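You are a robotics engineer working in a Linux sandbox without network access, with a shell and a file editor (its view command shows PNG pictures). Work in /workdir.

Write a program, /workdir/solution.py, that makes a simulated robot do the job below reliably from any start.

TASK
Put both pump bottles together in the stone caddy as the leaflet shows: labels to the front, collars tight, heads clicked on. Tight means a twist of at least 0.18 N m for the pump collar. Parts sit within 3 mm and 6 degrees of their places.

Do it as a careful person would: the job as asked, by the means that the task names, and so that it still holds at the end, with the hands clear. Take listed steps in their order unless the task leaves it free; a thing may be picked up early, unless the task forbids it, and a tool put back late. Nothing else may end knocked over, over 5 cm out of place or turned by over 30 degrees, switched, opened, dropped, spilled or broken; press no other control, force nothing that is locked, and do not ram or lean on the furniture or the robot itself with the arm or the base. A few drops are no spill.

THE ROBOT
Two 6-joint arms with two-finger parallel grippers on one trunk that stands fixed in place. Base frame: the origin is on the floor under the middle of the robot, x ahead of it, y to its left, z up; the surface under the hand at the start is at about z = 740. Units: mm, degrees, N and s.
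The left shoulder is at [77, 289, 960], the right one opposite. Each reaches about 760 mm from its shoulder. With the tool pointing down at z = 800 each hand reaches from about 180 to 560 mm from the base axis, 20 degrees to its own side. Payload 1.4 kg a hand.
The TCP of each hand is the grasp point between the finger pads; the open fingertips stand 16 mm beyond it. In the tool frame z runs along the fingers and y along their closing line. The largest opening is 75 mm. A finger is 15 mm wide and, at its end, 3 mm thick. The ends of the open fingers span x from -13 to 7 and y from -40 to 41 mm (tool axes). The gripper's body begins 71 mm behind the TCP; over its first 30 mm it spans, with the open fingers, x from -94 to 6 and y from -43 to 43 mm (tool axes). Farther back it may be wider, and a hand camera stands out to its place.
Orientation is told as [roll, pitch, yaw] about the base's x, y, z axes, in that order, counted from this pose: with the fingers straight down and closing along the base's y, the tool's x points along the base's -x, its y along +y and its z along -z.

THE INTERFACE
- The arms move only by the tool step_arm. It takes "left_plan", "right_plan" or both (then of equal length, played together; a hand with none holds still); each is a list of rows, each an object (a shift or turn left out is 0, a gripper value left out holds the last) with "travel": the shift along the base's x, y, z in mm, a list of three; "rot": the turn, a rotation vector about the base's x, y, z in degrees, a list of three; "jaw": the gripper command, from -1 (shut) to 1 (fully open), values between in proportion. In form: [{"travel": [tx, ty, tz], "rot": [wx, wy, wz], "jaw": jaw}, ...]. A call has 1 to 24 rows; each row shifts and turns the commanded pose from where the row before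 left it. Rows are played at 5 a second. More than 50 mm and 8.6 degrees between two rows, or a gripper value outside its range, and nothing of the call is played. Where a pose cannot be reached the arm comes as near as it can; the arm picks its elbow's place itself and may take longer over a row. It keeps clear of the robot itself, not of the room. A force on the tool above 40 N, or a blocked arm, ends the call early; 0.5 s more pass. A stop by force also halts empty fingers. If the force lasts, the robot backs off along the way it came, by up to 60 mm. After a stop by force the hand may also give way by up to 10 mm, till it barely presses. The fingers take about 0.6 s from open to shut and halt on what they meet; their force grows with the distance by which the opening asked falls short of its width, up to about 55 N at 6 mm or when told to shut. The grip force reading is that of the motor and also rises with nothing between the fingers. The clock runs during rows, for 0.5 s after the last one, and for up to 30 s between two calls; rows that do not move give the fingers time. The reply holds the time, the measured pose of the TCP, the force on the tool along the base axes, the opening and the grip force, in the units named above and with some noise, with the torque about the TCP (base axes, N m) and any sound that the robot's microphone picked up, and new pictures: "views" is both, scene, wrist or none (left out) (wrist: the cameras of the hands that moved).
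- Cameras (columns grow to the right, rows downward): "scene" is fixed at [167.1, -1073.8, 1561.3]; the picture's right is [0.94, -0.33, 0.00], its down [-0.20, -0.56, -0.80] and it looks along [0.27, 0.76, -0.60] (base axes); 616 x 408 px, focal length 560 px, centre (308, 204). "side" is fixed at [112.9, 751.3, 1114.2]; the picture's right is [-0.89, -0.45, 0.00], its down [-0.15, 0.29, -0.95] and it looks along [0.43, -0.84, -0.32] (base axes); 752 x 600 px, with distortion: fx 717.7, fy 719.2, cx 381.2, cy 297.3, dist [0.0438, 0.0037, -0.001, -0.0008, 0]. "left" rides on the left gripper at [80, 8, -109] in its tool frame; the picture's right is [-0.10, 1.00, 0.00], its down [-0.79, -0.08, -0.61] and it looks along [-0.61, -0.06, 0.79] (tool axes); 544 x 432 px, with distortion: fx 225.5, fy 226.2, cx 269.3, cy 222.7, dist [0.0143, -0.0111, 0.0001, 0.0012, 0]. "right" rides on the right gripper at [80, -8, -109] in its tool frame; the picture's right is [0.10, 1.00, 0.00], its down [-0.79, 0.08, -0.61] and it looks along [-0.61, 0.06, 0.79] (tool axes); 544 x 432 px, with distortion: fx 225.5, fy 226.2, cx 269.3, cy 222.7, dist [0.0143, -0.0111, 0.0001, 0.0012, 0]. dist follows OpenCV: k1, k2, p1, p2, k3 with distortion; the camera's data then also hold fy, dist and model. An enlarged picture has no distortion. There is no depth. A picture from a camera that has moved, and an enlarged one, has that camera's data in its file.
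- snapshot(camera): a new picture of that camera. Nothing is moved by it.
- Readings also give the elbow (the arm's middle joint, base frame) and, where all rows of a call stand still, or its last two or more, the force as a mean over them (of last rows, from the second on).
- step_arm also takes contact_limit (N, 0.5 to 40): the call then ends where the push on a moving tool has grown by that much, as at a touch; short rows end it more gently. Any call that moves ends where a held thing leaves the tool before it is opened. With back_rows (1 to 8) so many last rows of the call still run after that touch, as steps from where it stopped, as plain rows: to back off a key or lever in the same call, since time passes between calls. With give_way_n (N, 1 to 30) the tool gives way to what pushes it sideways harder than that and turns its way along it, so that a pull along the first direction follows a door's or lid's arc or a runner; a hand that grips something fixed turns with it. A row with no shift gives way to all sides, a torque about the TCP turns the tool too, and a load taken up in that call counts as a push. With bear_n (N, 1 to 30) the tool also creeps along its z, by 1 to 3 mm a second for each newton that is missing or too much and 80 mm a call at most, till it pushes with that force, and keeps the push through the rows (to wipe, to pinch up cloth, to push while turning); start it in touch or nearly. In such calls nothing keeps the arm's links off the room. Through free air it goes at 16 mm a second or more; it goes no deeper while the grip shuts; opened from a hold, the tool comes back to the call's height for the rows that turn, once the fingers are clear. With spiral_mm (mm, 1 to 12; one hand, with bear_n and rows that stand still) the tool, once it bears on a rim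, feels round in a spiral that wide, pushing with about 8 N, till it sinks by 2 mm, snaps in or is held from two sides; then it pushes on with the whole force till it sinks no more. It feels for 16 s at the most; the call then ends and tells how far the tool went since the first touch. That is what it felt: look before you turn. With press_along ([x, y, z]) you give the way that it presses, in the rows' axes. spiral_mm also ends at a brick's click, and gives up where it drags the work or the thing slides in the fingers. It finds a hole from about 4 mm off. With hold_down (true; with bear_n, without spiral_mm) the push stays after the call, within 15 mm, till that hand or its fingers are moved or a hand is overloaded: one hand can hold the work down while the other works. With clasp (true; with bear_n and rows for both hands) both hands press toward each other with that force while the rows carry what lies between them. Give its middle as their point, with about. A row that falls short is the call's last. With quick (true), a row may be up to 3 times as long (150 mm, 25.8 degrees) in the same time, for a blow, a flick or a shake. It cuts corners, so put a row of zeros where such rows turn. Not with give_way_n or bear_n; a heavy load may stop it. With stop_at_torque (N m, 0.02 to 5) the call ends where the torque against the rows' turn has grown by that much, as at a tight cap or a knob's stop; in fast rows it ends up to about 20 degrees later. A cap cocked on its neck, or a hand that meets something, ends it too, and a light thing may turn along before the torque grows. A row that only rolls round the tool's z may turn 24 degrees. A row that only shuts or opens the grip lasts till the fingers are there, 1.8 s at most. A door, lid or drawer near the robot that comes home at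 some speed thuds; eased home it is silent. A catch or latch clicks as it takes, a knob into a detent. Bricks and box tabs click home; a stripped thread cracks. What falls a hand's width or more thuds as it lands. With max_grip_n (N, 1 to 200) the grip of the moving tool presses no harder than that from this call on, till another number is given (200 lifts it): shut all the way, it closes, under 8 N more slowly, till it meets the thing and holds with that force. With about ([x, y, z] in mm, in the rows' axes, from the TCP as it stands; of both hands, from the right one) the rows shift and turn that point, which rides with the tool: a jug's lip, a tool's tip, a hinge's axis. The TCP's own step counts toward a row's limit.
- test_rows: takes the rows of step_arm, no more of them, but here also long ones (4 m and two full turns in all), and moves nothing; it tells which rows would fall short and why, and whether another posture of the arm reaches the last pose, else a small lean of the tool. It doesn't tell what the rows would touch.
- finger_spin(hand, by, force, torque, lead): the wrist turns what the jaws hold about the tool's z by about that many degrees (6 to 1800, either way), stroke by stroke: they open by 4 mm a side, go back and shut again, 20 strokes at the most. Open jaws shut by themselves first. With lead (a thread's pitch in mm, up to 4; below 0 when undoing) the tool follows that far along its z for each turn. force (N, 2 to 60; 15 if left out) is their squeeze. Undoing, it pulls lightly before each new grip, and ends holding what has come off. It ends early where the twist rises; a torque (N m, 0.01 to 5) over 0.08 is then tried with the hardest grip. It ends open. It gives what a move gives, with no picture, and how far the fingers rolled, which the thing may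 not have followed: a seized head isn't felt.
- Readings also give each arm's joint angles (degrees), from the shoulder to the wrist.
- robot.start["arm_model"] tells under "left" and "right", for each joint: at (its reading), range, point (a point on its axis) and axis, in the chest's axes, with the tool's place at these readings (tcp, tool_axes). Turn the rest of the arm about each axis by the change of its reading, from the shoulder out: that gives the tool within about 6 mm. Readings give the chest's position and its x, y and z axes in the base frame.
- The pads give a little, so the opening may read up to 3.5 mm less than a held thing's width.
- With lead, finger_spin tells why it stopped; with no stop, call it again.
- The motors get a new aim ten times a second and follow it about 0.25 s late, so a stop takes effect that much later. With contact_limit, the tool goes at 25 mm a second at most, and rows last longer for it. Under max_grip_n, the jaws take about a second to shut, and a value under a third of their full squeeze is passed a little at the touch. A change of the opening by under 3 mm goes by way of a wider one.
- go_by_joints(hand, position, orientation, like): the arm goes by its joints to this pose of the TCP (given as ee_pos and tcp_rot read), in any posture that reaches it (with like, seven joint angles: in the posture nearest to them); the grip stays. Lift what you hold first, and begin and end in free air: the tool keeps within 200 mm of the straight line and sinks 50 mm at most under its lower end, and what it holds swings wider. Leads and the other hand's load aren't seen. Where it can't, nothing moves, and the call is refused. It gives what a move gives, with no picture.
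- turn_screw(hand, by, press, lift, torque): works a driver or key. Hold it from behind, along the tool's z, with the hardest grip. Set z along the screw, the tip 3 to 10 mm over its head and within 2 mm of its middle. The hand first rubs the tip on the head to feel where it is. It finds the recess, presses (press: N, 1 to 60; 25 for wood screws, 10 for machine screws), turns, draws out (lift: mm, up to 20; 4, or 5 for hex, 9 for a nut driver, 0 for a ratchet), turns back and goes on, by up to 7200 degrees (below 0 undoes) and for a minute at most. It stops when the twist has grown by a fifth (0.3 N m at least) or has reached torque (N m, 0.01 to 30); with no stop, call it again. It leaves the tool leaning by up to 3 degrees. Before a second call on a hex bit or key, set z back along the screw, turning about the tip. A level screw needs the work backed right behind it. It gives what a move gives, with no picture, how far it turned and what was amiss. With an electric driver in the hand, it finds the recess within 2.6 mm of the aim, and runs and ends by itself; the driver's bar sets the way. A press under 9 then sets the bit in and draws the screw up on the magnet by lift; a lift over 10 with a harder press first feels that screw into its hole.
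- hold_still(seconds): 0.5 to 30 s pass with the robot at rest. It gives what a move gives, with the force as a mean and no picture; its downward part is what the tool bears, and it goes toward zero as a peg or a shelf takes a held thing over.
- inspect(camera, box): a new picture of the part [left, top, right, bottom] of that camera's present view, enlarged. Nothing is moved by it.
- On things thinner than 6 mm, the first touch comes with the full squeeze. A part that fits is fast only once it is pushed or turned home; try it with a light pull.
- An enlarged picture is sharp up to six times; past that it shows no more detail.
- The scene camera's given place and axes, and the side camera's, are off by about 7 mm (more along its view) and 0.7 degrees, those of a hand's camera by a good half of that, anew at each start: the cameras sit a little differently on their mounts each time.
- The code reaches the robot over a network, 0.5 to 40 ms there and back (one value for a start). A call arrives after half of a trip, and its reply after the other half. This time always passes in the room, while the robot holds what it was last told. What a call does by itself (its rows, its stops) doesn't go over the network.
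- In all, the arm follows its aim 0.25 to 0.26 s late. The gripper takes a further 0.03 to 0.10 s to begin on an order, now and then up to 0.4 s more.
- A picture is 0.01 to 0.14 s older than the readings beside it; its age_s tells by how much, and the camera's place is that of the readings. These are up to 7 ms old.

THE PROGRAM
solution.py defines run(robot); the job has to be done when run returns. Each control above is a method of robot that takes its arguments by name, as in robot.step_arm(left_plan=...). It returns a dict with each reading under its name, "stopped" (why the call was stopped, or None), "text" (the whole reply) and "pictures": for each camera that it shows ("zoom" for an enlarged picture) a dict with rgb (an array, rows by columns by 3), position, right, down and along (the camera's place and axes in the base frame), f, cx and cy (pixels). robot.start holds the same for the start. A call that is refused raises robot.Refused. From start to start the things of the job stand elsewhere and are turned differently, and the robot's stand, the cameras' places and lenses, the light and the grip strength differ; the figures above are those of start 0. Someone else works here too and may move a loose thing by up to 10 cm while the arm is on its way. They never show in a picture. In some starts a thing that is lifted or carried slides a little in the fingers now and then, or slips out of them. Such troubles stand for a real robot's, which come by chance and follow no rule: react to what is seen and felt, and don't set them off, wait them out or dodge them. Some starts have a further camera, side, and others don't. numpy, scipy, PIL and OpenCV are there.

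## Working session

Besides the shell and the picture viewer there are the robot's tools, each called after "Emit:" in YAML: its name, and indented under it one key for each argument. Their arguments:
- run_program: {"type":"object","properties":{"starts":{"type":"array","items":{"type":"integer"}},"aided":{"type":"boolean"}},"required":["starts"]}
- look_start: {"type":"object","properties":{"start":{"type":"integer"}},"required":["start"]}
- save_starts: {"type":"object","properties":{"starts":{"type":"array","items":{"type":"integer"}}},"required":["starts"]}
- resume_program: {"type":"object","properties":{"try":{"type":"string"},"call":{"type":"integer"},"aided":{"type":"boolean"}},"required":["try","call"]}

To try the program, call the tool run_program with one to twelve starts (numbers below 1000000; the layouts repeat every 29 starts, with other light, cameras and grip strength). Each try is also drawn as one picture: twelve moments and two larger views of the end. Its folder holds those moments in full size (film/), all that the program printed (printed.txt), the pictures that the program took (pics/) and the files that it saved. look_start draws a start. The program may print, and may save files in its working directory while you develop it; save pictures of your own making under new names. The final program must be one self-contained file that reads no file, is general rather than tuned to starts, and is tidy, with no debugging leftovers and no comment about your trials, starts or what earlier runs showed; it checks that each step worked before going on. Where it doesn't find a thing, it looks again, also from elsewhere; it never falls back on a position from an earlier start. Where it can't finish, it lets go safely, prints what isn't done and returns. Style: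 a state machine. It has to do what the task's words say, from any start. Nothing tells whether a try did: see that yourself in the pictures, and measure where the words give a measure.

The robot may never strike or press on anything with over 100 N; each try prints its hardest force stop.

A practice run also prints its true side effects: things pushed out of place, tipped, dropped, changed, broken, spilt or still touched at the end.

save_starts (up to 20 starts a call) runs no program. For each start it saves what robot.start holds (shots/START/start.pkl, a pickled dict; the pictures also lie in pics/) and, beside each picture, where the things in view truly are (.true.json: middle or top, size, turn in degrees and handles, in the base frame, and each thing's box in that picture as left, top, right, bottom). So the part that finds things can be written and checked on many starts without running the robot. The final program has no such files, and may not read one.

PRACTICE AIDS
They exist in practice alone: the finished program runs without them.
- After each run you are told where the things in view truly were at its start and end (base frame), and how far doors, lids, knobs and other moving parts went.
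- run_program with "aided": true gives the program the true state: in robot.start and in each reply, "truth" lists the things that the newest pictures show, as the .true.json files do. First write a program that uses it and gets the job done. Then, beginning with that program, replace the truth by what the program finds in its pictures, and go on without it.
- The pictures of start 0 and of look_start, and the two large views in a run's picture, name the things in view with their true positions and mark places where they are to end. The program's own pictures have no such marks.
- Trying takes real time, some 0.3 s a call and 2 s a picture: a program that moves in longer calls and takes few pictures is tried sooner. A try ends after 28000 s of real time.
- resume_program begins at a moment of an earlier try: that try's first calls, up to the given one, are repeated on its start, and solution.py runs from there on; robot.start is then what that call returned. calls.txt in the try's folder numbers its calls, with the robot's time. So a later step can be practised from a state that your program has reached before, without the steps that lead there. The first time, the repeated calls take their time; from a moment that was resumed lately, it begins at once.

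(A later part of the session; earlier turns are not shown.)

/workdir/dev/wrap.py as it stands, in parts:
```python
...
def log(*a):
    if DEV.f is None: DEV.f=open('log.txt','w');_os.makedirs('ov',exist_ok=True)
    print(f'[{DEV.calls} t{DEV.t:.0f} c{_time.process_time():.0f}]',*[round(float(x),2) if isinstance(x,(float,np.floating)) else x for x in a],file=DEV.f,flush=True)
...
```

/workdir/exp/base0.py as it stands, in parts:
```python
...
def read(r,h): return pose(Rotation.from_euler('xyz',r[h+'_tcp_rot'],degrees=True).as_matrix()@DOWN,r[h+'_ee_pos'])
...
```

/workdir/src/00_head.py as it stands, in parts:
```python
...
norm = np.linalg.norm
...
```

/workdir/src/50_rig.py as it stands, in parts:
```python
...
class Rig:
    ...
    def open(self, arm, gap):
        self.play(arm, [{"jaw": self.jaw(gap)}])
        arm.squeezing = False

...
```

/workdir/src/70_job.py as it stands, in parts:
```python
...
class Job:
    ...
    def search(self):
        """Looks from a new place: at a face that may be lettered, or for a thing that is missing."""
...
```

```bash
cd /workdir; for s in 1000 1001 1002 1003 1005 1006 1007 1008 1009; do echo "--- $s"; W=170 dev/L 032_start$s "MOVE|SETBACK|FAULT" | grep -A3 FAULT | grep -v "injected\|^--" | head -14; done
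```

```text
--- 1000
[74 t53 c27] FAULT ['amber', 0.3] at [496.7 -10.7 999.6]
[86 t56 c35] MOVE green green left hold 0 cost 0.56 final True lean 48.0 from [609. 63. 794.] to [499. -83.] pick [-29. 53. 67. 17. -27. -31.]
[117 t98 c42] MOVE amber amber left hold 0 cost 5.86 final False lean -66.0 from [289. -11. 765.] to [347. 24.] pick [-37. 28. 134. -9. 38. -10.]
[235 t248 c57] FAULT ['spring', 0.4] at [ 520.9 -390.1 931.8]
[247 t252 c68] MOVE stand amber right hold 0 cost 10.8 final False lean 24.0 from [ 563. -361. 778.] to [ 327. -556.] pick [-8. 44. 80. 27. -4. -7.]
[269 t282 c69] MOVE spring amber right hold 0 cost 2.45 final True lean 72.0 from [ 515. -432. 748.] to [ 551. -172.] pick [ -4. 56. 79. 41. 17. -90.]
--- 1001
[116 t97 c34] FAULT ['green', 0.5] at [614.8 -61.5 899.3]
[173 t158 c47] MOVE amber amber right hold 0 cost 5.94 final True lean 84.0 from [792. -69. 794.] to [ 567. -109.] pick [ 16. 88. 28. -19. -7. -1.]
[211 t201 c50] MOVE stand green right hold 0 cost 3.91 final False lean 42.0 from [ 554. -560. 778.] to [ 675. -420.] pick [-33. 48. 81. 15. -23. -26.]
--- 1002
[164 t150 c46] FAULT ['amber', 0.7] at [525.5 3.6 860.7]
--- 1003
[105 t82 c31] FAULT ['green', 0.2] at [552. 252.1 870.8]
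[126 t92 c36] MOVE green green left hold 0 cost 0.21 final True lean 18.0 from [561. 280. 794.] to [416. 12.] pick [-1. 48. 65. 47. 3. 3.]
[154 t121 c40] MOVE barrel amber right hold 0 cost 1.03 final True lean 66.0 from [ 414. -200. 752.] to [513. 50.] pick [ 29. 59. 72. 60. 10. -40.]
[528 t677 c100] FAULT ['head', 0.4] at [530.7 275.9 868.5]
[544 t681 c106] MOVE head amber left hold 1 cost 7.99 final False lean -42.0 from [505. 280. 754.] to [465. 387.] pick [-19. 55. 85. 32. -51. -45.]
[566 t707 c107] MOVE head amber left hold 0 cost 0.3 final True lean 36.0 from [453. 302. 752.] to [513. 49.] pick [ 3. 29. 129. -15. 12. 14.]
--- 1005
[148 t135 c38] FAULT ['barrel', 0.8] at [ 479. -234.5 956.1]
[159 t139 c42] MOVE barrel amber right hold 0 cost 2.88 final False lean 120.0 from [ 600. -212. 752.] to [368. 23.] pick [ 7. 63. 65. 19. -10. -10.]
[178 t160 c45] MOVE barrel amber left hold 0 cost 1.02 final True lean 66.0 from [403. 65. 752.] to [ 434. -159.] pick [-18. 58. 74. 55. 16. -70.]
[366 t390 c89] FAULT ['collar', 0.7] at [376.2 -72.1 934. ]
[426 t473 c108] MOVE collar amber right hold 0 cost 0.6 final True lean 18.0 from [349. 121. 755.] to [ 434. -159.] pick [54. 61. 62. 47. 11. 52.]
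--- 1006
[225 t236 c56] FAULT ['spring', 0.6] at [ 439.4 -115.5 914.5]
[247 t247 c62] MOVE spring green right hold 0 cost 0.61 final True lean 18.0 from [ 532. -111. 753.] to [ 469. -196.] pick [23. 59. 64. 41. 1. 4.]
[274 t279 c74] MOVE spring amber right hold 0 cost 3.32 final True lean 84.0 from [ 402. -114. 748.] to [ 365. -194.] pick [28. 60. 68. 60. -1. 8.]
[314 t344 c89] FAULT ['piston', 0.7] at [ 510.2 -202.5 917.3]
[334 t354 c94] MOVE piston green right hold 1 cost 7.44 final True lean 84.0 from [ 528. -157. 748.] to [ 468. -196.] pick [ 29. 72. 45. 64. 13. -65.]
[364 t387 c97] MOVE piston amber right hold 0 cost 0.37 final True lean 6.0 from [ 315. -279. 764.] to [ 365. -194.] pick [ 7. 20. 130. 26. -0. -5.]
--- 1007
[74 t58 c31] FAULT ['green', 0.9] at [426.6 39. 848.7]
[137 t131 c45] MOVE amber amber left hold 0 cost 0.23 final True lean 36.0 from [480. 148. 794.] to [388. -84.] pick [-12. 34. 92. 39. 36. 65.]
--- 1008
[247 t277 c76] FAULT ['piston', 0.5] at [ 478.1 -285. 904.9]
[261 t281 c81] MOVE piston green right hold 0 cost 0.59 final True lean 18.0 from [ 454. -228. 764.] to [459. -80.] pick [ 9. 39. 99. 38. -15. -66.]
[289 t312 c86] MOVE piston amber right hold 1 cost 5.35 final False lean -48.0 from [ 384. -346. 748.] to [ 455. -399.] pick [-21. 25. 154. -34. -30. -34.]
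[375 t401 c96] FAULT ['collar', 0.2] at [391.6 163.7 870. ]
[388 t404 c102] MOVE collar green right hold 0 cost 0.85 final True lean 24.0 from [312. 196. 755.] to [459. -80.] pick [63. 65. 55. 39. 1. 0.]
[468 t554 c110] MOVE collar amber left hold 1 cost 5.26 final False lean -84.0 from [451. 254. 761.] to [515. 266.] pick [-17. 54. 79. 60. -36. -71.]
[622 t775 c125] FAULT ['head', 0.2] at [424.5 199.2 820.1]
[634 t778 c133] MOVE head green left hold 1 cost 12.04 final False lean 72.0 from [343. 264. 754.] to [343. 254.] pick [-11. 59. 79. 76. 5. 52.]
[636 t789 c133] SETBACK approach the head is not where it was
--- 1009
[141 t124 c39] FAULT ['barrel', 0.3] at [439.4 -41.6 815.3]
[167 t138 c63] MOVE barrel green right hold 3 cost 9.75 final False lean -84.0 from [485. -9. 752.] to [ 471. -293.] pick [ 47. 52. 93. 5. 22. -56.]
[188 t178 c68] MOVE barrel green right hold 0 cost 0.55 final True lean 54.0 from [ 447. -339. 752.] to [554. -48.] pick [-31. 43. 111. 27. -30. 84.]
[265 t281 c79] FAULT ['spring', 0.85] at [533. -18.2 904.3]
[307 t330 c88] MOVE spring green left hold 0 cost 0.5 final True lean 42.0 from [439. 73. 753.] to [554. -48.] pick [-24. 35. 120. -10. 27. 32.]
```

View /workdir/runs/032_start1002/film.png

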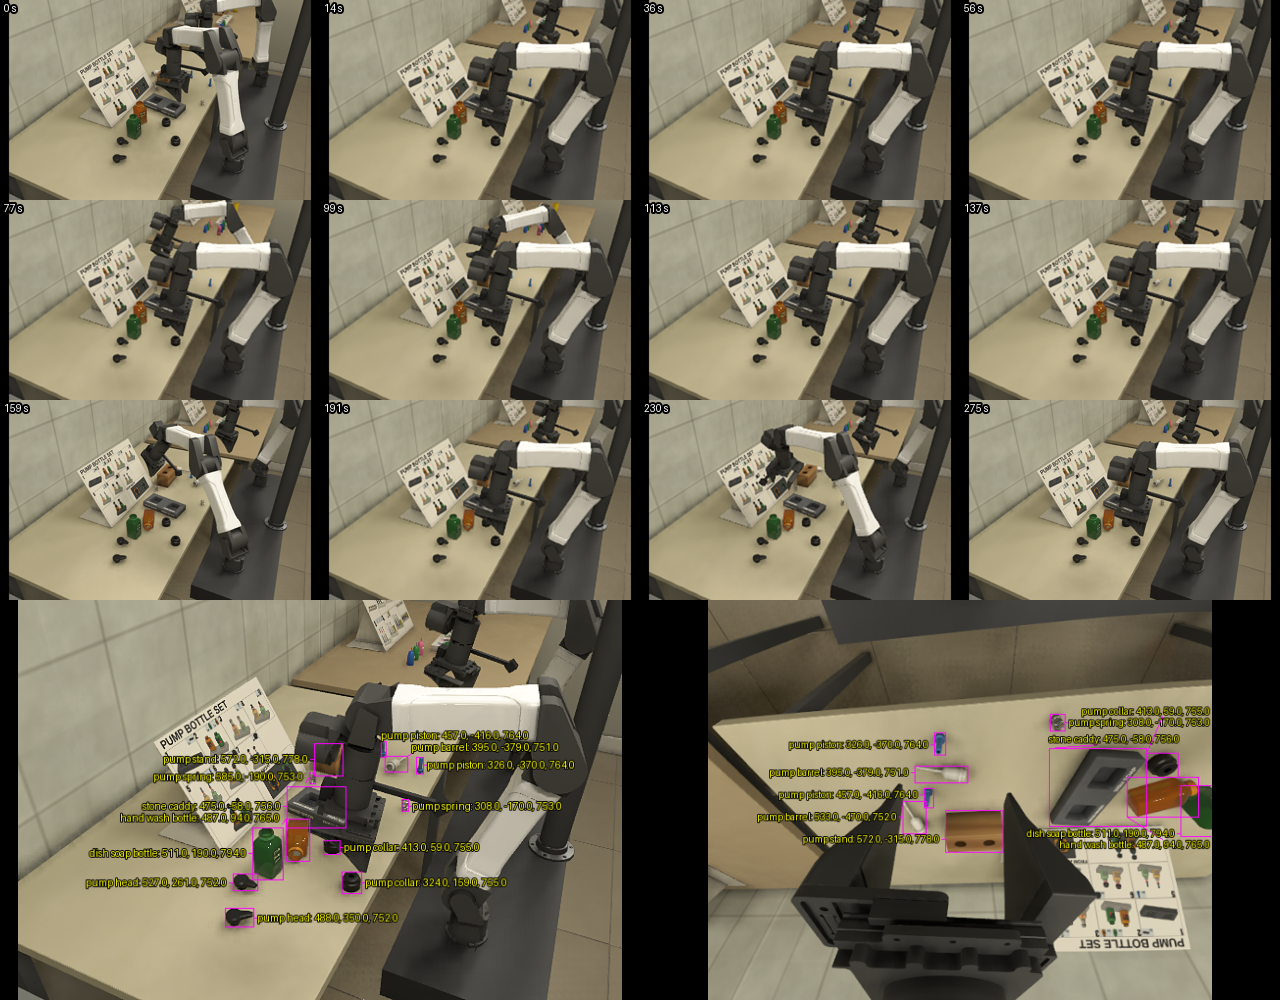

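```bash
cd /workdir; W=260 dev/R 032_start1002 164 215 "==|amber|KNOWN|blob" | head -50; echo; W=260 dev/R 032_start1007 74 120 "==|green|KNOWN|blob" | head -40
```

```text
[164 t150 c46] FAULT ['amber', 0.7] at [525.5 3.6 860.7]
[164 t150 c46] == recover
[178 t154 c47] blob side warm [498. 114.] 1415 [('amber', 3114, 90)]
[178 t154 c47] fit 83 side amber m0.94 s0.85 x1 step [ 0.4 -0.9 1.4 0.2 0.4 0. ] scale 3.8
[178 t154 c47] amber at [483. 107.6 765. ] tilt 90.1 yaw -51.6 TRUE d=[-4. 13.6 -0. ] tilt 90 yaw -157.0
[179 t154 c48] blob side grey [311. 347.] 1080 [('collar', 1361, 0), ('head', 1078, 0)]
[180 t154 c48] blob side warm [ 539. -310.] 1917 []
[181 t154 c48] blob side grey [ 391. -355.] 2008 [('barrel', 1328, 83)]
[182 t154 c49] blob side grey [ 524. -459.] 1269 [('barrel', 676, 83)]
[183 t154 c49] blob side blue [ 321. -348.] 885 [('piston', 739, 0)]
[184 t154 c49] blob side blue [ 455. -397.] 844 [('piston', 762, 0)]
[185 t154 c50] blob side grey [ 302. -155.] 387 [('spring', 555, 0)]
[186 t154 c51] blob side grey [846. -4.] 187 []
[187 t154 c51] blob side grey [502. 332.] 38 []
[189 t154 c51] fit 89 scene amber m0.96 s1.00 x5 step [ 6. -2.1 -5.5 -0.9 -0.8 0. ] scale 2.6
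[189 t154 c51] amber at [483.1 108.1 764.9] tilt 89.9 yaw 105.4 TRUE d=[-3.9 14.1 -0.1] tilt 90 yaw -157.0
[193 t154 c52] blob scene warm [ 538. -280.] 156 []
[194 t154 c52] KNOWN {'spring': 1} lea[744 -11]t3 gre[506 202]t3 hea[476 360]t3 hea[522 274]t3 cad[468 -46]t3 col[323 160]t3 col[418 65]t3 sta[ 599 -300]t3 amb[481 107]t2? bar[ 570 -458]t2 bar[ 386 -368]t2 pis[ 449 -405]t2 spr[ 300 -158]t2 pis[ 317 -358]t1 bar
[194 t154 c52] == search
[197 t162 c52] fit 93 left amber m0.39 s0.73 x6 step [ 1.3 -4.8 0.5 -0.6 -0.3 -0.7] scale 3.6
[200 t162 c53] blob left grey [269. 86.] 1083 [('collar', 1440, 0), ('head', 1435, 0)]
[201 t162 c53] blob left grey [ 429. -356.] 149 []
[202 t162 c53] blob left blue [ 484. -410.] 39 [('piston', 162, 96)]
[203 t162 c53] blob left grey [807. 175.] 222 []
[203 t162 c53] KNOWN {'spring': 2, 'piston': 1} lea[744 -11]t3 gre[506 202]t3 hea[476 360]t3 hea[522 274]t3 cad[468 -46]t3 col[323 160]t3 col[418 65]t3 sta[ 599 -300]t3 bar[ 570 -458]t2 bar[ 386 -368]t2 amb[481 107]t1? pis[ 317 -358]t1 bar[ 525 -461]t1
[203 t162 c53] == search
[207 t171 c54] fit 96 right amber m0.97 s0.71 x20 step [-0.5 -3. -9.6 0.5 0.7 -0.2] scale 3.9
[207 t171 c54] amber at [481.7 106.7 764.9] tilt 90.1 yaw -35.0 TRUE d=[-5.3 12.7 -0.1] tilt 90 yaw -157.0
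[208 t171 c54] blob right grey [253. 134.] 1642 []
[208 t171 c54] KNOWN {'spring': 2, 'piston': 1} lea[744 -11]t3 gre[506 202]t3 hea[476 359]t3 hea[521 274]t3 cad[468 -46]t3 col[323 159]t3 col[417 65]t3 sta[ 598 -300]t3 amb[481 106]t2? bar[ 568 -458]t2 bar[ 386 -368]t2 pis[ 317 -359]t1 bar[ 524 -461]t1
[208 t171 c54] == search
[211 t172 c54] fit 97 right amber m0.82 s0.60 x7 step [ 0.3 -3.5 -1.2 0.3 0.4 0.1] scale 3.9
[211 t172 c54] amber at [482.4 106.2 764.9] tilt 90.1 yaw -33.1 TRUE d=[-4.6 12.2 -0.1] tilt 90 yaw -157.0
[212 t172 c54] blob right warm [ 576. -230.] 352 []
[212 t172 c54] KNOWN {'spring': 2, 'piston': 1} lea[744 -11]t3 gre[507 201]t3 hea[476 359]t3 hea[522 273]t3 cad[469 -47]t3 amb[482 106]t3? col[324 159]t3 col[418 64]t3 sta[ 598 -300]t3 bar[ 569 -458]t2 bar[ 387 -369]t2 pis[ 317 -359]t1 bar[ 525 -462]t1
[212 t172 c54] == search

[74 t58 c31] FAULT ['green', 0.9] at [426.6 39. 848.7]
[74 t58 c31] == recover
[84 t62 c32] blob side grey [260. -22.] 1975 [('collar', 931, 0), ('head', 866, 0)]
[85 t62 c32] blob side green [496. 64.] 857 [('green', 2088, 90)]
[89 t62 c33] blob scene grey [ 261. -246.] 1169 []
[90 t62 c33] blob scene green [463. 13.] 835 [('green', 3438, 90)]
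[91 t62 c33] KNOWN {'green': 1} lea[ 893 -104]t3 cad[437 -95]t3 sta[ 571 -312]t3 amb[479 147]t3 bar[ 407 -377]t3 bar[665 -81]t3 col[355 170]t3 col[316 48]t3 hea[351 301]t3 pis[ 441 -245]t3 spr[ 335 -254]t3 spr[ 381 -244]t3 hea[470 225]t3 pis[ 685 -211]t3
[91 t62 c33] == search
[95 t72 c33] blob right warm [508. 206.] 5596 [('amber', 9189, 0)]
[96 t72 c34] blob right green [481. 14.] 5604 [('green', 3828, 90)]
[97 t72 c34] blob right grey [260. -51.] 2621 []
[97 t72 c34] KNOWN {'green': 1} lea[ 893 -104]t3 cad[438 -94]t3 sta[ 571 -312]t3 amb[479 148]t3 bar[ 407 -377]t3 bar[665 -81]t3 col[356 170]t3 col[316 48]t3 hea[351 302]t3 pis[ 441 -245]t3 spr[ 335 -254]t3 spr[ 381 -243]t3 hea[470 225]t3 pis[ 685 -211]t3
[97 t72 c34] == search
[100 t75 c34] blob right green [487. 5.] 3598 [('green', 5088, 90)]
[101 t75 c35] blob right grey [ 261. -110.] 4112 [('head', 1803, 0), ('collar', 1498, 0)]
[101 t75 c35] KNOWN {'green': 1} lea[ 893 -104]t3 cad[438 -94]t3 sta[ 571 -312]t3 amb[479 148]t3 bar[ 407 -377]t3 bar[665 -81]t3 col[356 170]t3 col[316 48]t3 hea[351 302]t3 pis[ 441 -245]t3 spr[ 335 -254]t3 spr[ 381 -243]t3 hea[470 225]t3 pis[ 685 -211]t3
[101 t75 c35] == search
[105 t82 c36] blob left grey [257. 218.] 7524 [('head', 1522, 0), ('collar', 1312, 0)]
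[106 t82 c36] blob left green [490. -12.] 2968 []
[107 t82 c36] blob left grey [652. -60.] 1004 [('barrel', 1908, 83)]
[108 t82 c36] blob left grey [262. 431.] 364 []
[108 t82 c36] KNOWN {'green': 1} lea[ 893 -104]t3 cad[438 -94]t3 sta[ 571 -312]t3 amb[479 148]t3 bar[ 407 -377]t3 bar[665 -81]t3 col[356 170]t3 col[317 48]t3 hea[351 301]t3 pis[ 441 -245]t3 spr[ 335 -254]t3 spr[ 381 -243]t3 hea[470 225]t3 pis[ 685 -211]t3
[108 t82 c36] == search
[108 t82 c36] KNOWN {'green': 1} lea[ 893 -104]t3 cad[438 -94]t3 sta[ 571 -312]t3 amb[479 148]t3 bar[ 407 -377]t3 bar[665 -81]t3 col[356 170]t3 col[317 48]t3 hea[351 301]t3 pis[ 441 -245]t3 spr[ 335 -254]t3 spr[ 381 -243]t3 hea[470 225]t3 pis[ 685 -211]t3
[108 t82 c36] == peer
[113 t88 c37] fit 58 right green m0.42 s0.75 x2 step [ 0.8 -0. -1.3 -0. -1.5 0. ] scale 3.4
[113 t88 c37] fit 59 scene green m0.10 s0.59 x0 step [-0.2 0.2 -0.5 0.1 0.5 -0.1] scale 2.9
[113 t88 c37] fit 60 side green m0.21 s0.69 x1 step [-0.2 0.8 -0.6 0.1 0.8 1.6] scale 3.8
[113 t88 c37] fit 61 right green m0.42 s0.75 x2 step [ 0.8 -0. -1.3 -0. -1.5 0. ] scale 3.4
[113 t88 c37] fit 62 scene green m0.10 s0.59 x0 step [-0.2 0.2 -0.5 0.1 0.5 -0.1] scale 2.9
[113 t88 c37] fit 63 side green m0.21 s0.69 x1 step [-0.2 0.8 -0.6 0.1 0.8 1.6] scale 3.8
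[113 t88 c37] fit 64 right green m0.32 s0.77 x3 step [ 1. -0.1 -1.9 0.1 -1.8 -0.2] scale 3.5
[113 t88 c37] fit 65 scene green m0.10 s0.61 x0 step [-0.2 0.3 -0.6 0.3 0.2 -0.6] scale 3.0
[113 t88 c37] fit 66 side green m0.19 s0.72 x1 step [ 0.9 0.2 0.3 0. -1.1 0.6] scale 3.8
[113 t88 c37] fit 67 right green m0.40 s0.77 x2 step [ 1.3 0.4 -2.2 0.5 -1.9 -0.3] scale 3.5
[113 t88 c37] fit 68 scene green m0.11 s0.63 x0 step [-0.1 -0.3 0.3 -0.3 0.6 -0.1] scale 3.0
[113 t88 c38] fit 69 side green m0.18 s0.74 x0 step [ 0.9 0.7 -0.4 0.1 -0.9 0.2] scale 3.8
[113 t88 c38] fit 70 right green m0.29 s0.78 x3 step [ 0.8 1.4 -1.2 2.4 -1. 0.9] scale 3.5
[113 t88 c38] fit 71 scene green m0.11 s0.66 x1 step [ 0.3 -0.8 0.9 -0.7 0.4 -0.3] scale 3.0
[113 t88 c38] fit 72 side green m0.17 s0.77 x0 step [ 0.6 0.5 -0.1 0. -0.4 0.6] scale 3.8
```

```bash
cd /workdir; cat > tmp/slide.py <<'EOF'
import re,glob,sys
import numpy as np
for d in sum((sorted(glob.glob(f'runs/{r}_start*/log.txt')) for r in sys.argv[1:]),[]):
    L=open(d).read().split('\n');out=[];n=0
    for i,l in enumerate(L):
        if '== carry' in l:
            for x in L[i+1:i+8]:
                if '==' in x: break
                m=re.search(r'fit \d+ \w+ (\w+) m(\S+) s(\S+) x(\d+) step \[(.*?)\]',x)
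                if m:
                    s=np.array(m.group(5).split(),float);n+=1
                    if np.linalg.norm(s[:3])>1.5 or np.linalg.norm(s[3:])>2 or float(m.group(2))<0.5: out.append(f"{m.group(1)[:3]}(m{m.group(2)} {np.linalg.norm(s[:3]):.0f}mm dz{s[2]:.0f} {np.linalg.norm(s[3:]):.0f}d)")
                    break
    print(d.split('/')[1],n,' '.join(out))
EOF
python tmp/slide.py 025 026 027 028 029 030 031 032
```

```text
025_start10 17 spr(m0.86 1mm dz-0 2d)
025_start11 13 spr(m0.95 0mm dz0 2d) spr(m0.96 0mm dz-0 3d)
025_start12 12 
025_start13 12 bar(m0.83 4mm dz-0 2d) spr(m0.93 0mm dz0 2d) col(m1.00 4mm dz-4 1d)
025_start15 17 bar(m1.00 4mm dz3 2d) bar(m0.21 35mm dz17 8d) bar(m0.93 3mm dz-0 2d) bar(m0.11 6mm dz-2 3d) bar(m0.90 3mm dz1 1d) bar(m0.40 25mm dz6 15d) bar(m0.30 17mm dz3 9d)
025_start16 15 bar(m0.61 3mm dz2 2d) bar(m0.85 2mm dz1 0d)
025_start17 16 bar(m0.85 3mm dz1 1d) spr(m0.88 1mm dz1 3d) col(m0.98 2mm dz-2 0d)
025_start18 6 amb(m0.79 4mm dz-4 1d) spr(m0.89 0mm dz-0 2d)
025_start2 13 bar(m0.96 4mm dz0 2d) bar(m0.97 2mm dz0 2d) pis(m0.93 2mm dz1 2d) col(m0.95 1mm dz0 2d) hea(m0.89 1mm dz-0 2d)
025_start4 16 hea(m0.84 2mm dz-1 4d) hea(m0.94 1mm dz-1 4d)
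025_start5 15 bar(m0.94 2mm dz0 1d) bar(m0.71 4mm dz-1 2d) hea(m0.95 1mm dz-1 2d)
025_start8 4 
026_start14 10 
026_start15 16 sta(m0.98 6mm dz-0 4d) bar(m0.95 0mm dz-0 3d) bar(m0.95 2mm dz0 1d)
026_start18 16 sta(m1.00 6mm dz-0 4d) bar(m0.77 2mm dz1 1d) spr(m0.82 0mm dz-0 3d)
026_start19 13 spr(m0.92 1mm dz-0 2d)
026_start6 15 gre(m0.88 3mm dz1 2d) bar(m0.90 2mm dz-0 1d) spr(m0.97 0mm dz-0 3d) col(m1.00 1mm dz-0 2d)
026_start8 13 gre(m0.77 2mm dz-0 1d) spr(m0.96 1mm dz1 2d)
029_start14 14 
029_start20 14 bar(m0.95 2mm dz-0 2d)
029_start21 14 spr(m0.97 0mm dz0 4d) pis(m0.90 2mm dz1 1d)
029_start22 12 spr(m0.97 0mm dz0 5d) pis(m0.98 2mm dz-2 1d) col(m0.96 3mm dz-2 2d) col(m1.00 2mm dz-0 1d)
029_start23 13 spr(m0.96 0mm dz0 4d) spr(m0.88 1mm dz0 4d) pis(m0.90 2mm dz-2 2d) hea(m0.94 1mm dz-1 5d)
029_start24 14 spr(m0.96 0mm dz-0 3d) spr(m0.96 0mm dz-0 3d)
029_start25 5 
029_start26 12 spr(m0.98 0mm dz0 4d)
029_start27 18 gre(m0.87 4mm dz-4 0d)
029_start28 13 pis(m0.93 1mm dz0 2d)
030_start29 12 
030_start30 17 gre(m0.90 6mm dz6 1d) bar(m0.57 3mm dz0 2d) spr(m0.90 0mm dz0 3d) spr(m0.99 1mm dz0 4d) col(m0.92 1mm dz-0 3d)
030_start31 13 amb(m0.87 1mm dz-1 3d) bar(m0.87 3mm dz0 2d) spr(m0.97 0mm dz0 3d) spr(m0.94 0mm dz-0 3d)
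030_start32 15 bar(m0.81 2mm dz1 1d) spr(m0.96 1mm dz-1 4d)
030_start33 16 spr(m0.88 2mm dz1 3d)
030_start34 15 bar(m0.82 3mm dz1 2d) bar(m0.80 4mm dz-1 2d) hea(m0.88 2mm dz-0 1d)
030_start36 20 amb(m0.86 3mm dz-0 2d) spr(m0.98 0mm dz0 2d)
030_start38 49 hea(m0.85 0mm dz-0 2d) hea(m0.86 0mm dz-0 2d) hea(m0.87 0mm dz-0 2d) hea(m0.90 1mm dz-0 2d) hea(m0.89 0mm dz-0 2d) hea(m0.87 0mm dz-0 2d) hea(m0.89 0mm dz-0 2d) hea(m0.88 0mm dz-0 2d)
030_start39 17 pis(m0.91 2mm dz-2 0d) hea(m0.92 2mm dz0 1d) hea(m0.98 2mm dz-0 1d)
030_start40 13 bar(m0.90 2mm dz0 1d) hea(m0.88 1mm dz-1 5d)
030_start49 14 bar(m0.92 2mm dz0 2d) bar(m0.95 3mm dz1 2d) spr(m0.98 1mm dz0 3d)
030_start54 15 
031_start35 16 sta(m0.97 3mm dz-0 2d) sta(m0.99 7mm dz-1 5d) gre(m0.76 2mm dz2 1d) spr(m0.97 0mm dz-0 2d) hea(m0.99 1mm dz0 4d)
031_start37 12 
031_start38 13 spr(m0.93 0mm dz-0 5d)
031_start41 12 spr(m0.97 0mm dz0 3d)
031_start42 12 bar(m0.82 3mm dz-0 2d) spr(m0.99 0mm dz0 4d) col(m0.94 2mm dz-1 1d)
031_start43 14 spr(m0.95 0mm dz0 3d) hea(m0.86 1mm dz0 4d) hea(m1.00 1mm dz0 3d)
031_start44 15 gre(m0.88 3mm dz-2 1d) spr(m0.98 0mm dz0 2d)
031_start45 14 bar(m0.87 2mm dz1 0d) spr(m0.96 1mm dz-0 3d)
031_start46 13 spr(m0.97 0mm dz-0 3d)
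031_start47 16 spr(m0.90 4mm dz-4 5d) bar(m0.91 3mm dz1 2d)
031_start48 13 gre(m0.95 2mm dz-1 1d) bar(m0.91 2mm dz-0 1d) spr(m0.95 0mm dz-0 3d)
031_start50 14 spr(m0.89 0mm dz0 3d)
032_start1000 17 amb(m0.96 7mm dz0 4d)
032_start1001 4 bar(m0.96 1mm dz0 2d)
032_start1002 1 
032_start1003 14 spr(m0.90 0mm dz0 3d)
032_start1004 16 gre(m0.91 3mm dz-2 1d) bar(m0.31 1mm dz-1 0d) bar(m0.78 3mm dz-0 2d) spr(m0.91 0mm dz0 2d)
032_start1005 10 
032_start1006 14 gre(m0.90 2mm dz0 1d) spr(m0.95 0mm dz0 2d)
032_start1007 1 
032_start1008 16 spr(m0.97 0mm dz-0 3d) spr(m0.94 0mm dz-0 3d)
032_start1009 6 spr(m0.95 0mm dz0 5d)
```

```bash
cd /workdir; W=330 dev/R 032_start1002 0 164 "== s|KNOWN|MOVE|stand" | head -50
```

```text
[11 t4 c8] blob side warm [ 596. -319.] 7608 [('amber', 5944, 0), ('stand', 5748, 0)]
[14 t4 c9] blob side warm [566. 179.] 1899 [('amber', 5268, 0), ('stand', 3937, 0)]
[22 t4 c13] == survey
[44 t18 c21] == survey
[51 t28 c21] blob left warm [ 635. -363.] 2202 [('stand', 16250, 0), ('amber', 9400, 0)]
[51 t28 c21] fit 36 left stand m0.99 s0.84 x2 step [-2.3 -1.3 -1.3 -0.5 0.7 0. ] scale 2.2
[51 t28 c21] stand at [ 609.9 -311.2 778. ] tilt 0.2 yaw 93.0 TRUE d=[37.9 3.8 -0. ] tilt 0 yaw -90.0
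[57 t28 c27] == survey
[61 t37 c27] blob right warm [ 614. -322.] 2796 [('stand', 18027, 0), ('amber', 7301, 90)]
[61 t37 c27] fit 41 right stand m1.00 s0.99 x5 step [ 2.3 13.5 11.1 -0.2 -0.8 -2.2] scale 2.4
[61 t37 c27] stand at [ 607.7 -310. 778. ] tilt 0.2 yaw 92.8
[71 t37 c31] == survey
[78 t43 c32] fit 54 right stand m1.00 s1.00 x3 step [-0.7 -0.8 0. -0.7 0. 0.1] scale 2.7
[78 t43 c32] stand at [ 602.1 -301.6 778. ] tilt 0.3 yaw 92.9 TRUE d=[30.1 13.4 0. ] tilt 0 yaw -90.0
[80 t43 c35] KNOWN {'barrel': 1, 'spring': 1} lea[744 -11]t3 gre[510 201]t3 hea[480 359]t3 hea[526 273]t3 cad[471 -47]t3 bar[ 572 -460]t3 col[327 160]t3 col[421 64]t3 sta[ 602 -301]t3 pis[ 357 -370]t2 pis[ 492 -409]t2 amb[541 105]t1? spr[ 329 -169]t1
[80 t43 c35] == search
[83 t50 c35] blob right warm [518. 165.] 8128 [('amber', 10599, 0), ('stand', 5956, 0)]
[85 t50 c35] KNOWN {'barrel': 1, 'spring': 1} lea[744 -11]t3 gre[509 201]t3 hea[479 359]t3 hea[524 273]t3 cad[470 -47]t3 bar[ 571 -460]t3 col[326 159]t3 col[420 64]t3 sta[ 601 -301]t3 amb[540 105]t2? pis[ 356 -370]t2 pis[ 491 -409]t2 spr[ 328 -169]t1
[85 t50 c35] == search
[93 t58 c36] KNOWN {'barrel': 1, 'spring': 1} lea[744 -11]t3 gre[510 203]t3 hea[479 360]t3 hea[525 274]t3 cad[470 -46]t3 amb[540 105]t3 bar[ 571 -459]t3 pis[ 357 -369]t3 pis[ 491 -408]t3 col[326 161]t3 col[421 65]t3 sta[ 601 -300]t3 spr[ 328 -168]t2
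[93 t58 c36] == search
[98 t64 c37] KNOWN {'spring': 1} lea[744 -11]t3 gre[510 203]t3 hea[479 360]t3 hea[525 274]t3 cad[470 -46]t3 amb[540 105]t3 bar[ 572 -459]t3 pis[ 357 -369]t3 pis[ 492 -408]t3 col[326 160]t3 col[421 65]t3 sta[ 601 -300]t3 spr[ 328 -168]t2 bar[ 696 -372]t1
[98 t64 c37] == search
[103 t72 c38] KNOWN {'spring': 1} lea[744 -11]t3 gre[510 203]t3 hea[479 360]t3 hea[525 274]t3 cad[470 -46]t3 amb[540 105]t3 bar[ 572 -459]t3 pis[ 357 -369]t3 pis[ 492 -408]t3 col[326 160]t3 col[421 65]t3 sta[ 601 -300]t3 spr[ 328 -168]t2 bar[ 696 -372]t1
[103 t72 c38] == search
[105 t77 c39] KNOWN {'spring': 1} lea[744 -11]t3 gre[510 203]t3 hea[479 360]t3 hea[525 274]t3 cad[470 -46]t3 amb[540 105]t3 bar[ 572 -459]t3 pis[ 357 -369]t3 pis[ 492 -408]t3 col[326 160]t3 col[421 65]t3 sta[ 601 -300]t3 spr[ 328 -168]t2 bar[ 696 -372]t1
[105 t77 c39] == search
[109 t80 c39] KNOWN {'spring': 1} lea[744 -11]t3 gre[509 204]t3 hea[479 361]t3 hea[524 275]t3 cad[469 -45]t3 amb[538 106]t3 bar[ 570 -457]t3 pis[ 356 -368]t3 pis[ 490 -407]t3 col[325 162]t3 col[420 66]t3 sta[ 600 -299]t3 spr[ 327 -167]t2 bar[ 699 -373]t1
[109 t80 c39] == search
[109 t80 c39] KNOWN {'spring': 1} lea[744 -11]t3 gre[509 204]t3 hea[479 361]t3 hea[524 275]t3 cad[469 -45]t3 amb[538 106]t3 bar[ 570 -457]t3 pis[ 356 -368]t3 pis[ 490 -407]t3 col[325 162]t3 col[420 66]t3 sta[ 600 -299]t3 spr[ 327 -167]t2 bar[ 699 -373]t1
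[109 t80 c39] == search
[112 t83 c40] KNOWN {'spring': 1} lea[744 -11]t3 gre[509 204]t3 hea[478 361]t3 hea[524 275]t3 cad[469 -45]t3 amb[538 106]t3 bar[ 570 -457]t3 pis[ 356 -368]t3 pis[ 490 -407]t3 col[325 161]t3 col[420 66]t3 sta[ 600 -299]t3 bar[ 698 -370]t2 spr[ 327 -167]t2
[112 t83 c40] == search
[114 t85 c40] KNOWN {'spring': 1} lea[744 -11]t3 gre[509 204]t3 hea[478 361]t3 hea[524 275]t3 cad[469 -45]t3 amb[538 106]t3 bar[ 570 -457]t3 pis[ 356 -368]t3 pis[ 490 -407]t3 col[325 161]t3 col[420 66]t3 sta[ 600 -299]t3 bar[ 698 -370]t2 spr[ 327 -167]t2
[114 t85 c40] == search
[119 t92 c41] KNOWN {'spring': 1} lea[744 -11]t3 gre[509 204]t3 hea[478 361]t3 hea[524 275]t3 cad[469 -45]t3 amb[538 106]t3 bar[ 570 -457]t3 pis[ 356 -368]t3 pis[ 490 -407]t3 col[325 161]t3 col[420 66]t3 sta[ 600 -299]t3 bar[ 698 -370]t2 spr[ 327 -167]t2
[119 t92 c41] == search
[124 t99 c42] KNOWN {'spring': 1} lea[744 -11]t3 gre[509 204]t3 hea[478 361]t3 hea[524 275]t3 cad[469 -45]t3 amb[538 106]t3 bar[ 570 -457]t3 pis[ 356 -368]t3 pis[ 490 -407]t3 col[325 161]t3 col[420 66]t3 sta[ 600 -299]t3 bar[ 698 -370]t2 spr[ 327 -167]t2
[124 t99 c42] == search
[124 t99 c42] KNOWN {'spring': 1} lea[744 -11]t3 gre[509 204]t3 hea[478 361]t3 hea[524 275]t3 cad[469 -45]t3 amb[538 106]t3 bar[ 570 -457]t3 pis[ 356 -368]t3 pis[ 490 -407]t3 col[325 161]t3 col[420 66]t3 sta[ 600 -299]t3 bar[ 698 -370]t2 spr[ 327 -167]t2
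[124 t99 c42] == search
[129 t106 c42] KNOWN {'spring': 1} lea[744 -11]t3 gre[508 203]t3 hea[478 361]t3 hea[523 275]t3 cad[468 -45]t3 amb[538 105]t3 bar[ 570 -458]t3 pis[ 355 -368]t3 pis[ 490 -407]t3 col[325 161]t3 col[419 66]t3 sta[ 599 -299]t3 bar[ 697 -370]t2 spr[ 326 -167]t2
[129 t106 c44] MOVE barrel amber right hold 4 cost 8.24 final False lean -84.0 from [ 697. -371. 752.] to [ 417. -430.] pick [-15. 71. 49. 36. -1. 90.]
[144 t128 c45] == set_down
[151 t133 c46] MOVE amber amber left hold 0 cost 0.14 final True lean 36.0 from [539. 106. 794.] to [521. -52.] pick [-31. 49. 67. 47. -33. -63.]
```

```bash
cd /workdir; W=170 dev/R 032_start1002 0 80 "==|fit| at \[" | head -130
```

```text
[0 t0 c0] == begin
[0 t0 c1] fit 1 left fingers m0.91 s1.00 x2 step [ 3.1 3.3 -3.9 -0.1 0.1 0. ] scale 1.6
[1 t2 c1] fit 2 right fingers m0.80 s1.00 x3 step [-7.1 -1.7 1. 0.1 -0.1 -0. ] scale 1.6
[6 t4 c6] fit 3 scene green m0.94 s1.00 x2 step [ 10.1 -13.5 -14.3 0.1 -0.2 -0.5] scale 2.8
[6 t4 c6] green at [500.5 180.3 794. ] tilt 0.1 yaw -5.4 TRUE d=[-10.5 -9.7 -0. ] tilt 0 yaw -94.0
[7 t4 c7] fit 4 scene head m0.94 s1.00 x0 step [ 0.9 0.1 -0.9 0. 0.1 0. ] scale 3.0
[7 t4 c7] head at [479.6 340.8 752.5] tilt 0.0 yaw -59.8 TRUE d=[-8.4 -9.2 0.5] tilt 0 yaw -60.0
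[8 t4 c7] fit 5 scene head m0.96 s1.00 x0 step [ 1.1 0.9 -1.3 -0.1 0.1 0.1] scale 2.8
[8 t4 c7] head at [518.6 250.4 752.5] tilt 0.0 yaw -94.5 TRUE d=[ -8.4 -10.6 0.5] tilt 0 yaw -94.0
[10 t4 c8] fit 6 side caddy m1.00 s1.00 x0 step [0.5 3. 1.6 0.1 0.3 0.1] scale 2.9
[10 t4 c8] caddy at [481.4 -59.5 755.5] tilt 0.1 yaw 171.4 TRUE d=[ 6.4 -1.5 -0.5] tilt 0 yaw 171.0
[12 t4 c9] fit 7 side green m0.69 s1.00 x1 step [-10.4 2.5 -3.8 0.2 -0.1 0.5] scale 3.6
[12 t4 c9] green at [509.3 185.1 794. ] tilt 0.1 yaw -94.8 TRUE d=[-1.7 -4.9 -0. ] tilt 0 yaw -94.0
[13 t4 c9] fit 8 side head m0.99 s1.00 x4 step [-2.1 1.7 -3.4 -0.2 -0.4 -0.1] scale 3.2
[13 t4 c9] head at [489. 351.9 752.4] tilt 0.1 yaw -59.6 TRUE d=[1. 1.9 0.4] tilt 0 yaw -60.0
[14 t4 c9] fit 9 side amber m0.93 s1.00 x0 step [ 2.4 0.4 -1. 0. -0.1 0.1] scale 3.8
[14 t4 c9] amber at [535.1 92.5 794. ] tilt 0.0 yaw 61.9 TRUE d=[ 2.1 0.5 -0. ] tilt 0 yaw -119.0
[15 t4 c10] fit 10 side barrel m0.84 s1.00 x0 step [-0.5 0.6 -0.5 -0.1 0. 0. ] scale 5.8
[15 t4 c10] barrel at [ 533.4 -475. 751.8] tilt 83.9 yaw 104.1 TRUE d=[ 0.4 -5. -0.2] tilt 84 yaw 104.0
[16 t4 c10] fit 11 side barrel m0.89 s1.00 x0 step [-0.2 -0.3 0.1 0. 0. 0. ] scale 5.1
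[16 t4 c10] barrel at [ 665.4 -388.5 751.8] tilt 84.0 yaw 167.2 TRUE d=[ 1.4 -3.5 -0.2] tilt 84 yaw 168.0
[17 t4 c10] fit 12 side piston m0.96 s1.00 x2 step [ 4.3 1.8 -3.9 0.1 -0.3 1. ] scale 6.2
[17 t4 c10] piston at [ 325.2 -373.7 764. ] tilt 0.1 yaw 51.5 TRUE d=[-0.8 -3.7 -0. ] tilt 0 yaw -49.0
[18 t4 c11] fit 13 side piston m0.95 s1.00 x1 step [ 2.9 2.4 -3.1 0.1 -0.1 -1.8] scale 6.2
[18 t4 c11] piston at [ 457. -420.2 764. ] tilt 0.0 yaw 18.0 TRUE d=[ 0. -4.2 -0. ] tilt 0 yaw -117.0
[20 t4 c11] fit 14 side collar m0.97 s0.69 x0 step [-1.6 -1.1 1. 0.1 -0. 1.9] scale 4.0
[20 t4 c11] collar at [413.4 58.1 754.7] tilt 0.0 yaw 41.9 TRUE d=[ 0.4 -0.9 -0.3] tilt 0 yaw 20.0
[21 t4 c12] fit 15 side spring m0.88 s1.00 x3 step [-6.9 0.2 4.5 0.1 -0.4 1.5] scale 5.0
[21 t4 c12] spring at [ 307.9 -172.6 753. ] tilt 0.1 yaw 81.5 TRUE d=[-0.1 -2.6 0. ] tilt 0 yaw 170.0
[22 t4 c13] == survey
[25 t18 c13] fit 16 left caddy m0.74 s0.72 x6 step [10.3 -5.3 11.2 0.6 1. -0.8] scale 2.3
[25 t18 c13] caddy at [472.7 -54.5 755.5] tilt 0.0 yaw 171.2 TRUE d=[-2.3 3.5 -0.5] tilt 0 yaw 171.0
[26 t18 c13] fit 17 left green m0.68 s1.00 x22 step [ 5.7 10.5 5.9 -0.3 0.8 -3. ] scale 2.7
[26 t18 c13] green at [512.2 190.5 794.4] tilt 0.2 yaw -95.1 TRUE d=[1.2 0.5 0.4] tilt 0 yaw -94.0
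[27 t18 c13] fit 18 left head m0.67 s1.00 x7 step [ 2.3 4. -3.6 -0.1 -0.1 0.8] scale 2.6
[27 t18 c14] fit 19 left head m0.89 s1.00 x5 step [ 2.3 4.6 -4.2 -0.1 -0.4 0.1] scale 2.6
[27 t18 c14] head at [530.4 262.1 752.3] tilt 0.0 yaw -90.8 TRUE d=[3.4 1.1 0.3] tilt 0 yaw -94.0
[28 t18 c14] fit 20 left amber m0.42 s1.00 x9 step [ 4.3 -0.5 -1.3 0.3 -0.3 1.1] scale 2.4
[29 t18 c14] fit 21 left barrel m0.15 s0.39 x5 step [ 0.4 5.2 1.4 0.3 0.1 -0.5] scale 1.6
[30 t18 c14] fit 22 left piston m0.00 s1.00 x0 step [0. 0. 0. 0. 0. 0.] scale 2.4
[31 t18 c14] fit 23 left piston m0.00 s1.00 x0 step [0. 0. 0. 0. 0. 0.] scale 2.0
[32 t18 c14] fit 24 left collar m0.19 s1.00 x2 step [ 0. -1.5 -0.1 0.2 0.2 0.4] scale 2.7
[33 t18 c15] fit 25 left spring m0.05 s1.00 x4 step [ 2.6 2.2 -0.7 -0.3 0. 0.1] scale 2.8
[35 t18 c15] fit 26 left head m0.19 s1.00 x3 step [ 2.4 0.9 -1.8 -0.1 -0.1 -0.1] scale 3.0
[36 t18 c15] fit 27 left barrel m0.17 s1.00 x8 step [-2.8 -8.7 5.1 0.1 0.6 0.7] scale 1.8
[39 t18 c16] fit 28 left piston m0.98 s1.00 x2 step [ 0.1 -7.7 -3.7 -0.1 -0.7 1.4] scale 1.9
[39 t18 c16] piston at [ 504. -425. 764.] tilt 0.2 yaw 31.4 TRUE d=[47. -9. -0.] tilt 0 yaw -117.0
[40 t18 c17] fit 29 left collar m0.87 s1.00 x2 step [ 0.5 -2.7 -4.3 -0.5 -0.1 0. ] scale 3.3
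[40 t18 c17] collar at [333.6 150.8 754.6] tilt 0.1 yaw 50.3 TRUE d=[ 9.6 -8.2 -0.4] tilt 0 yaw -106.0
[41 t18 c17] fit 30 left collar m0.97 s1.00 x0 step [ 0.2 -0.7 -0.7 -0.2 0. 1. ] scale 2.6
[41 t18 c17] collar at [428.1 56.1 754.6] tilt 0.1 yaw 41.6 TRUE d=[15.1 -2.9 -0.4] tilt 0 yaw 20.0
[42 t18 c17] fit 31 left piston m0.96 s1.00 x2 step [-4. -5.1 -3.6 -0.4 -0.2 1.2] scale 2.2
[42 t18 c17] piston at [ 367. -383.5 764. ] tilt 0.1 yaw 61.2 TRUE d=[ 41. -13.5 -0. ] tilt 0 yaw -49.0
[44 t18 c21] == survey
[47 t28 c21] fit 32 left head m0.88 s1.00 x4 step [ 4.2 4.9 -2.9 -0. -0.3 -0.1] scale 3.2
[47 t28 c21] head at [530.8 265. 752.3] tilt 0.1 yaw -91.0 TRUE d=[3.8 4. 0.3] tilt 0 yaw -94.0
[48 t28 c21] fit 33 left caddy m0.74 s1.00 x5 step [-2.6 -0.2 -5.8 -0.6 -0. 0.5] scale 2.1
[48 t28 c21] caddy at [476.9 -53.3 755.4] tilt 0.5 yaw 172.9 TRUE d=[ 1.9 4.7 -0.6] tilt 0 yaw 171.0
[49 t28 c21] fit 34 left head m0.35 s1.00 x4 step [ 0.7 -1.7 -0.2 -0. -0.1 0. ] scale 3.5
[50 t28 c21] fit 35 left collar m0.92 s1.00 x2 step [ 0.6 -0.3 -1.3 -0.3 -0. 0.2] scale 3.5
[50 t28 c21] collar at [426.9 58.8 754.6] tilt 0.1 yaw 41.9 TRUE d=[13.9 -0.2 -0.4] tilt 0 yaw 20.0
[51 t28 c21] fit 36 left stand m0.99 s0.84 x2 step [-2.3 -1.3 -1.3 -0.5 0.7 0. ] scale 2.2
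[51 t28 c21] stand at [ 609.9 -311.2 778. ] tilt 0.2 yaw 93.0 TRUE d=[37.9 3.8 -0. ] tilt 0 yaw -90.0
[52 t28 c21] fit 37 left piston m0.94 s1.00 x8 step [-0.8 1.7 -3. -0.1 -0.3 0.8] scale 2.4
[52 t28 c21] piston at [ 500.4 -422.2 764. ] tilt 0.1 yaw 32.1 TRUE d=[43.4 -6.2 0. ] tilt 0 yaw -117.0
[54 t28 c23] fit 38 left barrel m0.82 s0.72 x0 step [ 0.1 -0. -0.1 -0. -0.1 -0. ] scale 2.1
[54 t28 c23] barrel at [ 581.9 -474.9 751.8] tilt 84.0 yaw 107.6 TRUE d=[48.9 -4.9 -0.2] tilt 84 yaw 104.0
[55 t28 c23] fit 39 left head m0.91 s1.00 x1 step [ 0.4 1.7 -3.3 -0.3 -0.1 0. ] scale 3.6
[55 t28 c23] head at [483.4 352.4 752.5] tilt 0.1 yaw -56.3 TRUE d=[-4.6 2.4 0.5] tilt 0 yaw -60.0
[56 t28 c24] fit 40 left spring m0.77 s1.00 x1 step [ 1.2 1.1 1.2 -0.5 0.2 5. ] scale 3.4
[56 t28 c24] spring at [ 335.7 -175.9 753. ] tilt 0.1 yaw 64.2 TRUE d=[27.7 -5.9 0. ] tilt 0 yaw 170.0
[57 t28 c27] == survey
[61 t37 c27] fit 41 right stand m1.00 s0.99 x5 step [ 2.3 13.5 11.1 -0.2 -0.8 -2.2] scale 2.4
[61 t37 c27] stand at [ 607.7 -310. 778. ] tilt 0.2 yaw 92.8
[62 t37 c28] fit 42 right piston m0.97 s1.00 x6 step [ 0.7 1.3 -3.5 -1.1 -0.7 -1.3] scale 3.2
[62 t37 c28] piston at [ 495.3 -417.5 764. ] tilt 0.2 yaw 31.8 TRUE d=[38.3 -1.5 -0. ] tilt 0 yaw -117.0
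[63 t37 c28] fit 43 right collar m0.96 s1.00 x4 step [-1.6 -4.1 -2.2 -0.3 -0.1 0.6] scale 2.4
[63 t37 c28] collar at [422.5 61.5 754.5] tilt 0.1 yaw 42.6 TRUE d=[ 9.5 2.5 -0.5] tilt 0 yaw 20.0
[64 t37 c28] fit 44 right barrel m0.90 s1.00 x2 step [ 3. 2.6 -1.5 -0.2 -0.7 -0.3] scale 2.8
[64 t37 c28] barrel at [ 575. -466. 751.9] tilt 84.0 yaw 107.1 TRUE d=[42. 4. -0.1] tilt 84 yaw 104.0
[65 t37 c28] fit 45 right piston m0.98 s1.00 x4 step [-1. 0.2 -0.9 -0.2 0.2 0. ] scale 3.9
[65 t37 c28] piston at [ 359.3 -375.4 763.8] tilt 0.1 yaw 61.8 TRUE d=[33.3 -5.4 -0.2] tilt 0 yaw -49.0
[66 t37 c28] fit 46 right spring m0.72 s1.00 x2 step [-1.5 0.8 1.1 0. -0.1 -1.2] scale 3.3
[67 t37 c28] fit 47 right green m0.63 s0.81 x17 step [-4.7 6.1 -3.5 0.4 -0.1 -0.5] scale 2.0
[67 t37 c28] green at [509.5 203.6 794.3] tilt 0.1 yaw -94.7 TRUE d=[-1.5 13.6 0.3] tilt 0 yaw -94.0
[68 t37 c28] fit 48 right head m1.00 s1.00 x2 step [-1.2 0.4 -0.6 -0.2 -0. -0.1] scale 1.9
[68 t37 c28] head at [478.2 361.4 752.5] tilt 0.1 yaw -56.1 TRUE d=[-9.8 11.4 0.5] tilt 0 yaw -60.0
[69 t37 c28] fit 49 right collar m1.00 s1.00 x5 step [-3. 0.2 1.7 0.1 0.1 0.5] scale 2.5
[69 t37 c28] collar at [327. 159.5 754.7] tilt 0.0 yaw 50.8 TRUE d=[ 3. 0.5 -0.3] tilt 0 yaw -106.0
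[71 t37 c31] == survey
[74 t43 c31] fit 50 right piston m0.07 s1.00 x11 step [-6.9 -8.3 0.9 -0.4 0.3 -0.2] scale 3.9
[75 t43 c31] fit 51 right head m0.99 s1.00 x11 step [ 9.7 -3.2 -13.1 -0.4 -0.7 -0.3] scale 2.4
[75 t43 c31] head at [477.2 359.4 752.4] tilt 0.0 yaw -56.3 TRUE d=[-10.8 9.4 0.4] tilt 0 yaw -60.0
[76 t43 c32] fit 52 right barrel m0.95 s1.00 x6 step [-2.4 1.3 -4.2 0.2 -0.2 0.1] scale 2.8
[76 t43 c32] barrel at [ 573.5 -460.1 751.9] tilt 84.0 yaw 107.2 TRUE d=[40.5 9.9 -0.1] tilt 84 yaw 104.0
[77 t43 c32] fit 53 right collar m0.93 s1.00 x12 step [-4.2 -2.9 1.4 0. -0.4 -0.1] scale 3.3
[77 t43 c32] collar at [326.9 159.4 754.6] tilt 0.0 yaw 50.2 TRUE d=[ 2.9 0.4 -0.4] tilt 0 yaw -106.0
[78 t43 c32] fit 54 right stand m1.00 s1.00 x3 step [-0.7 -0.8 0. -0.7 0. 0.1] scale 2.7
[78 t43 c32] stand at [ 602.1 -301.6 778. ] tilt 0.3 yaw 92.9 TRUE d=[30.1 13.4 0. ] tilt 0 yaw -90.0
[79 t43 c32] fit 55 right amber m0.90 s1.00 x1 step [ 1.7 -0.4 -1.3 -0.2 -0.2 0. ] scale 2.6
[79 t43 c32] amber at [541.2 105.5 794. ] tilt 0.1 yaw 64.4 TRUE d=[ 8.2 13.5 -0. ] tilt 0 yaw -119.0
[80 t43 c35] == search
```

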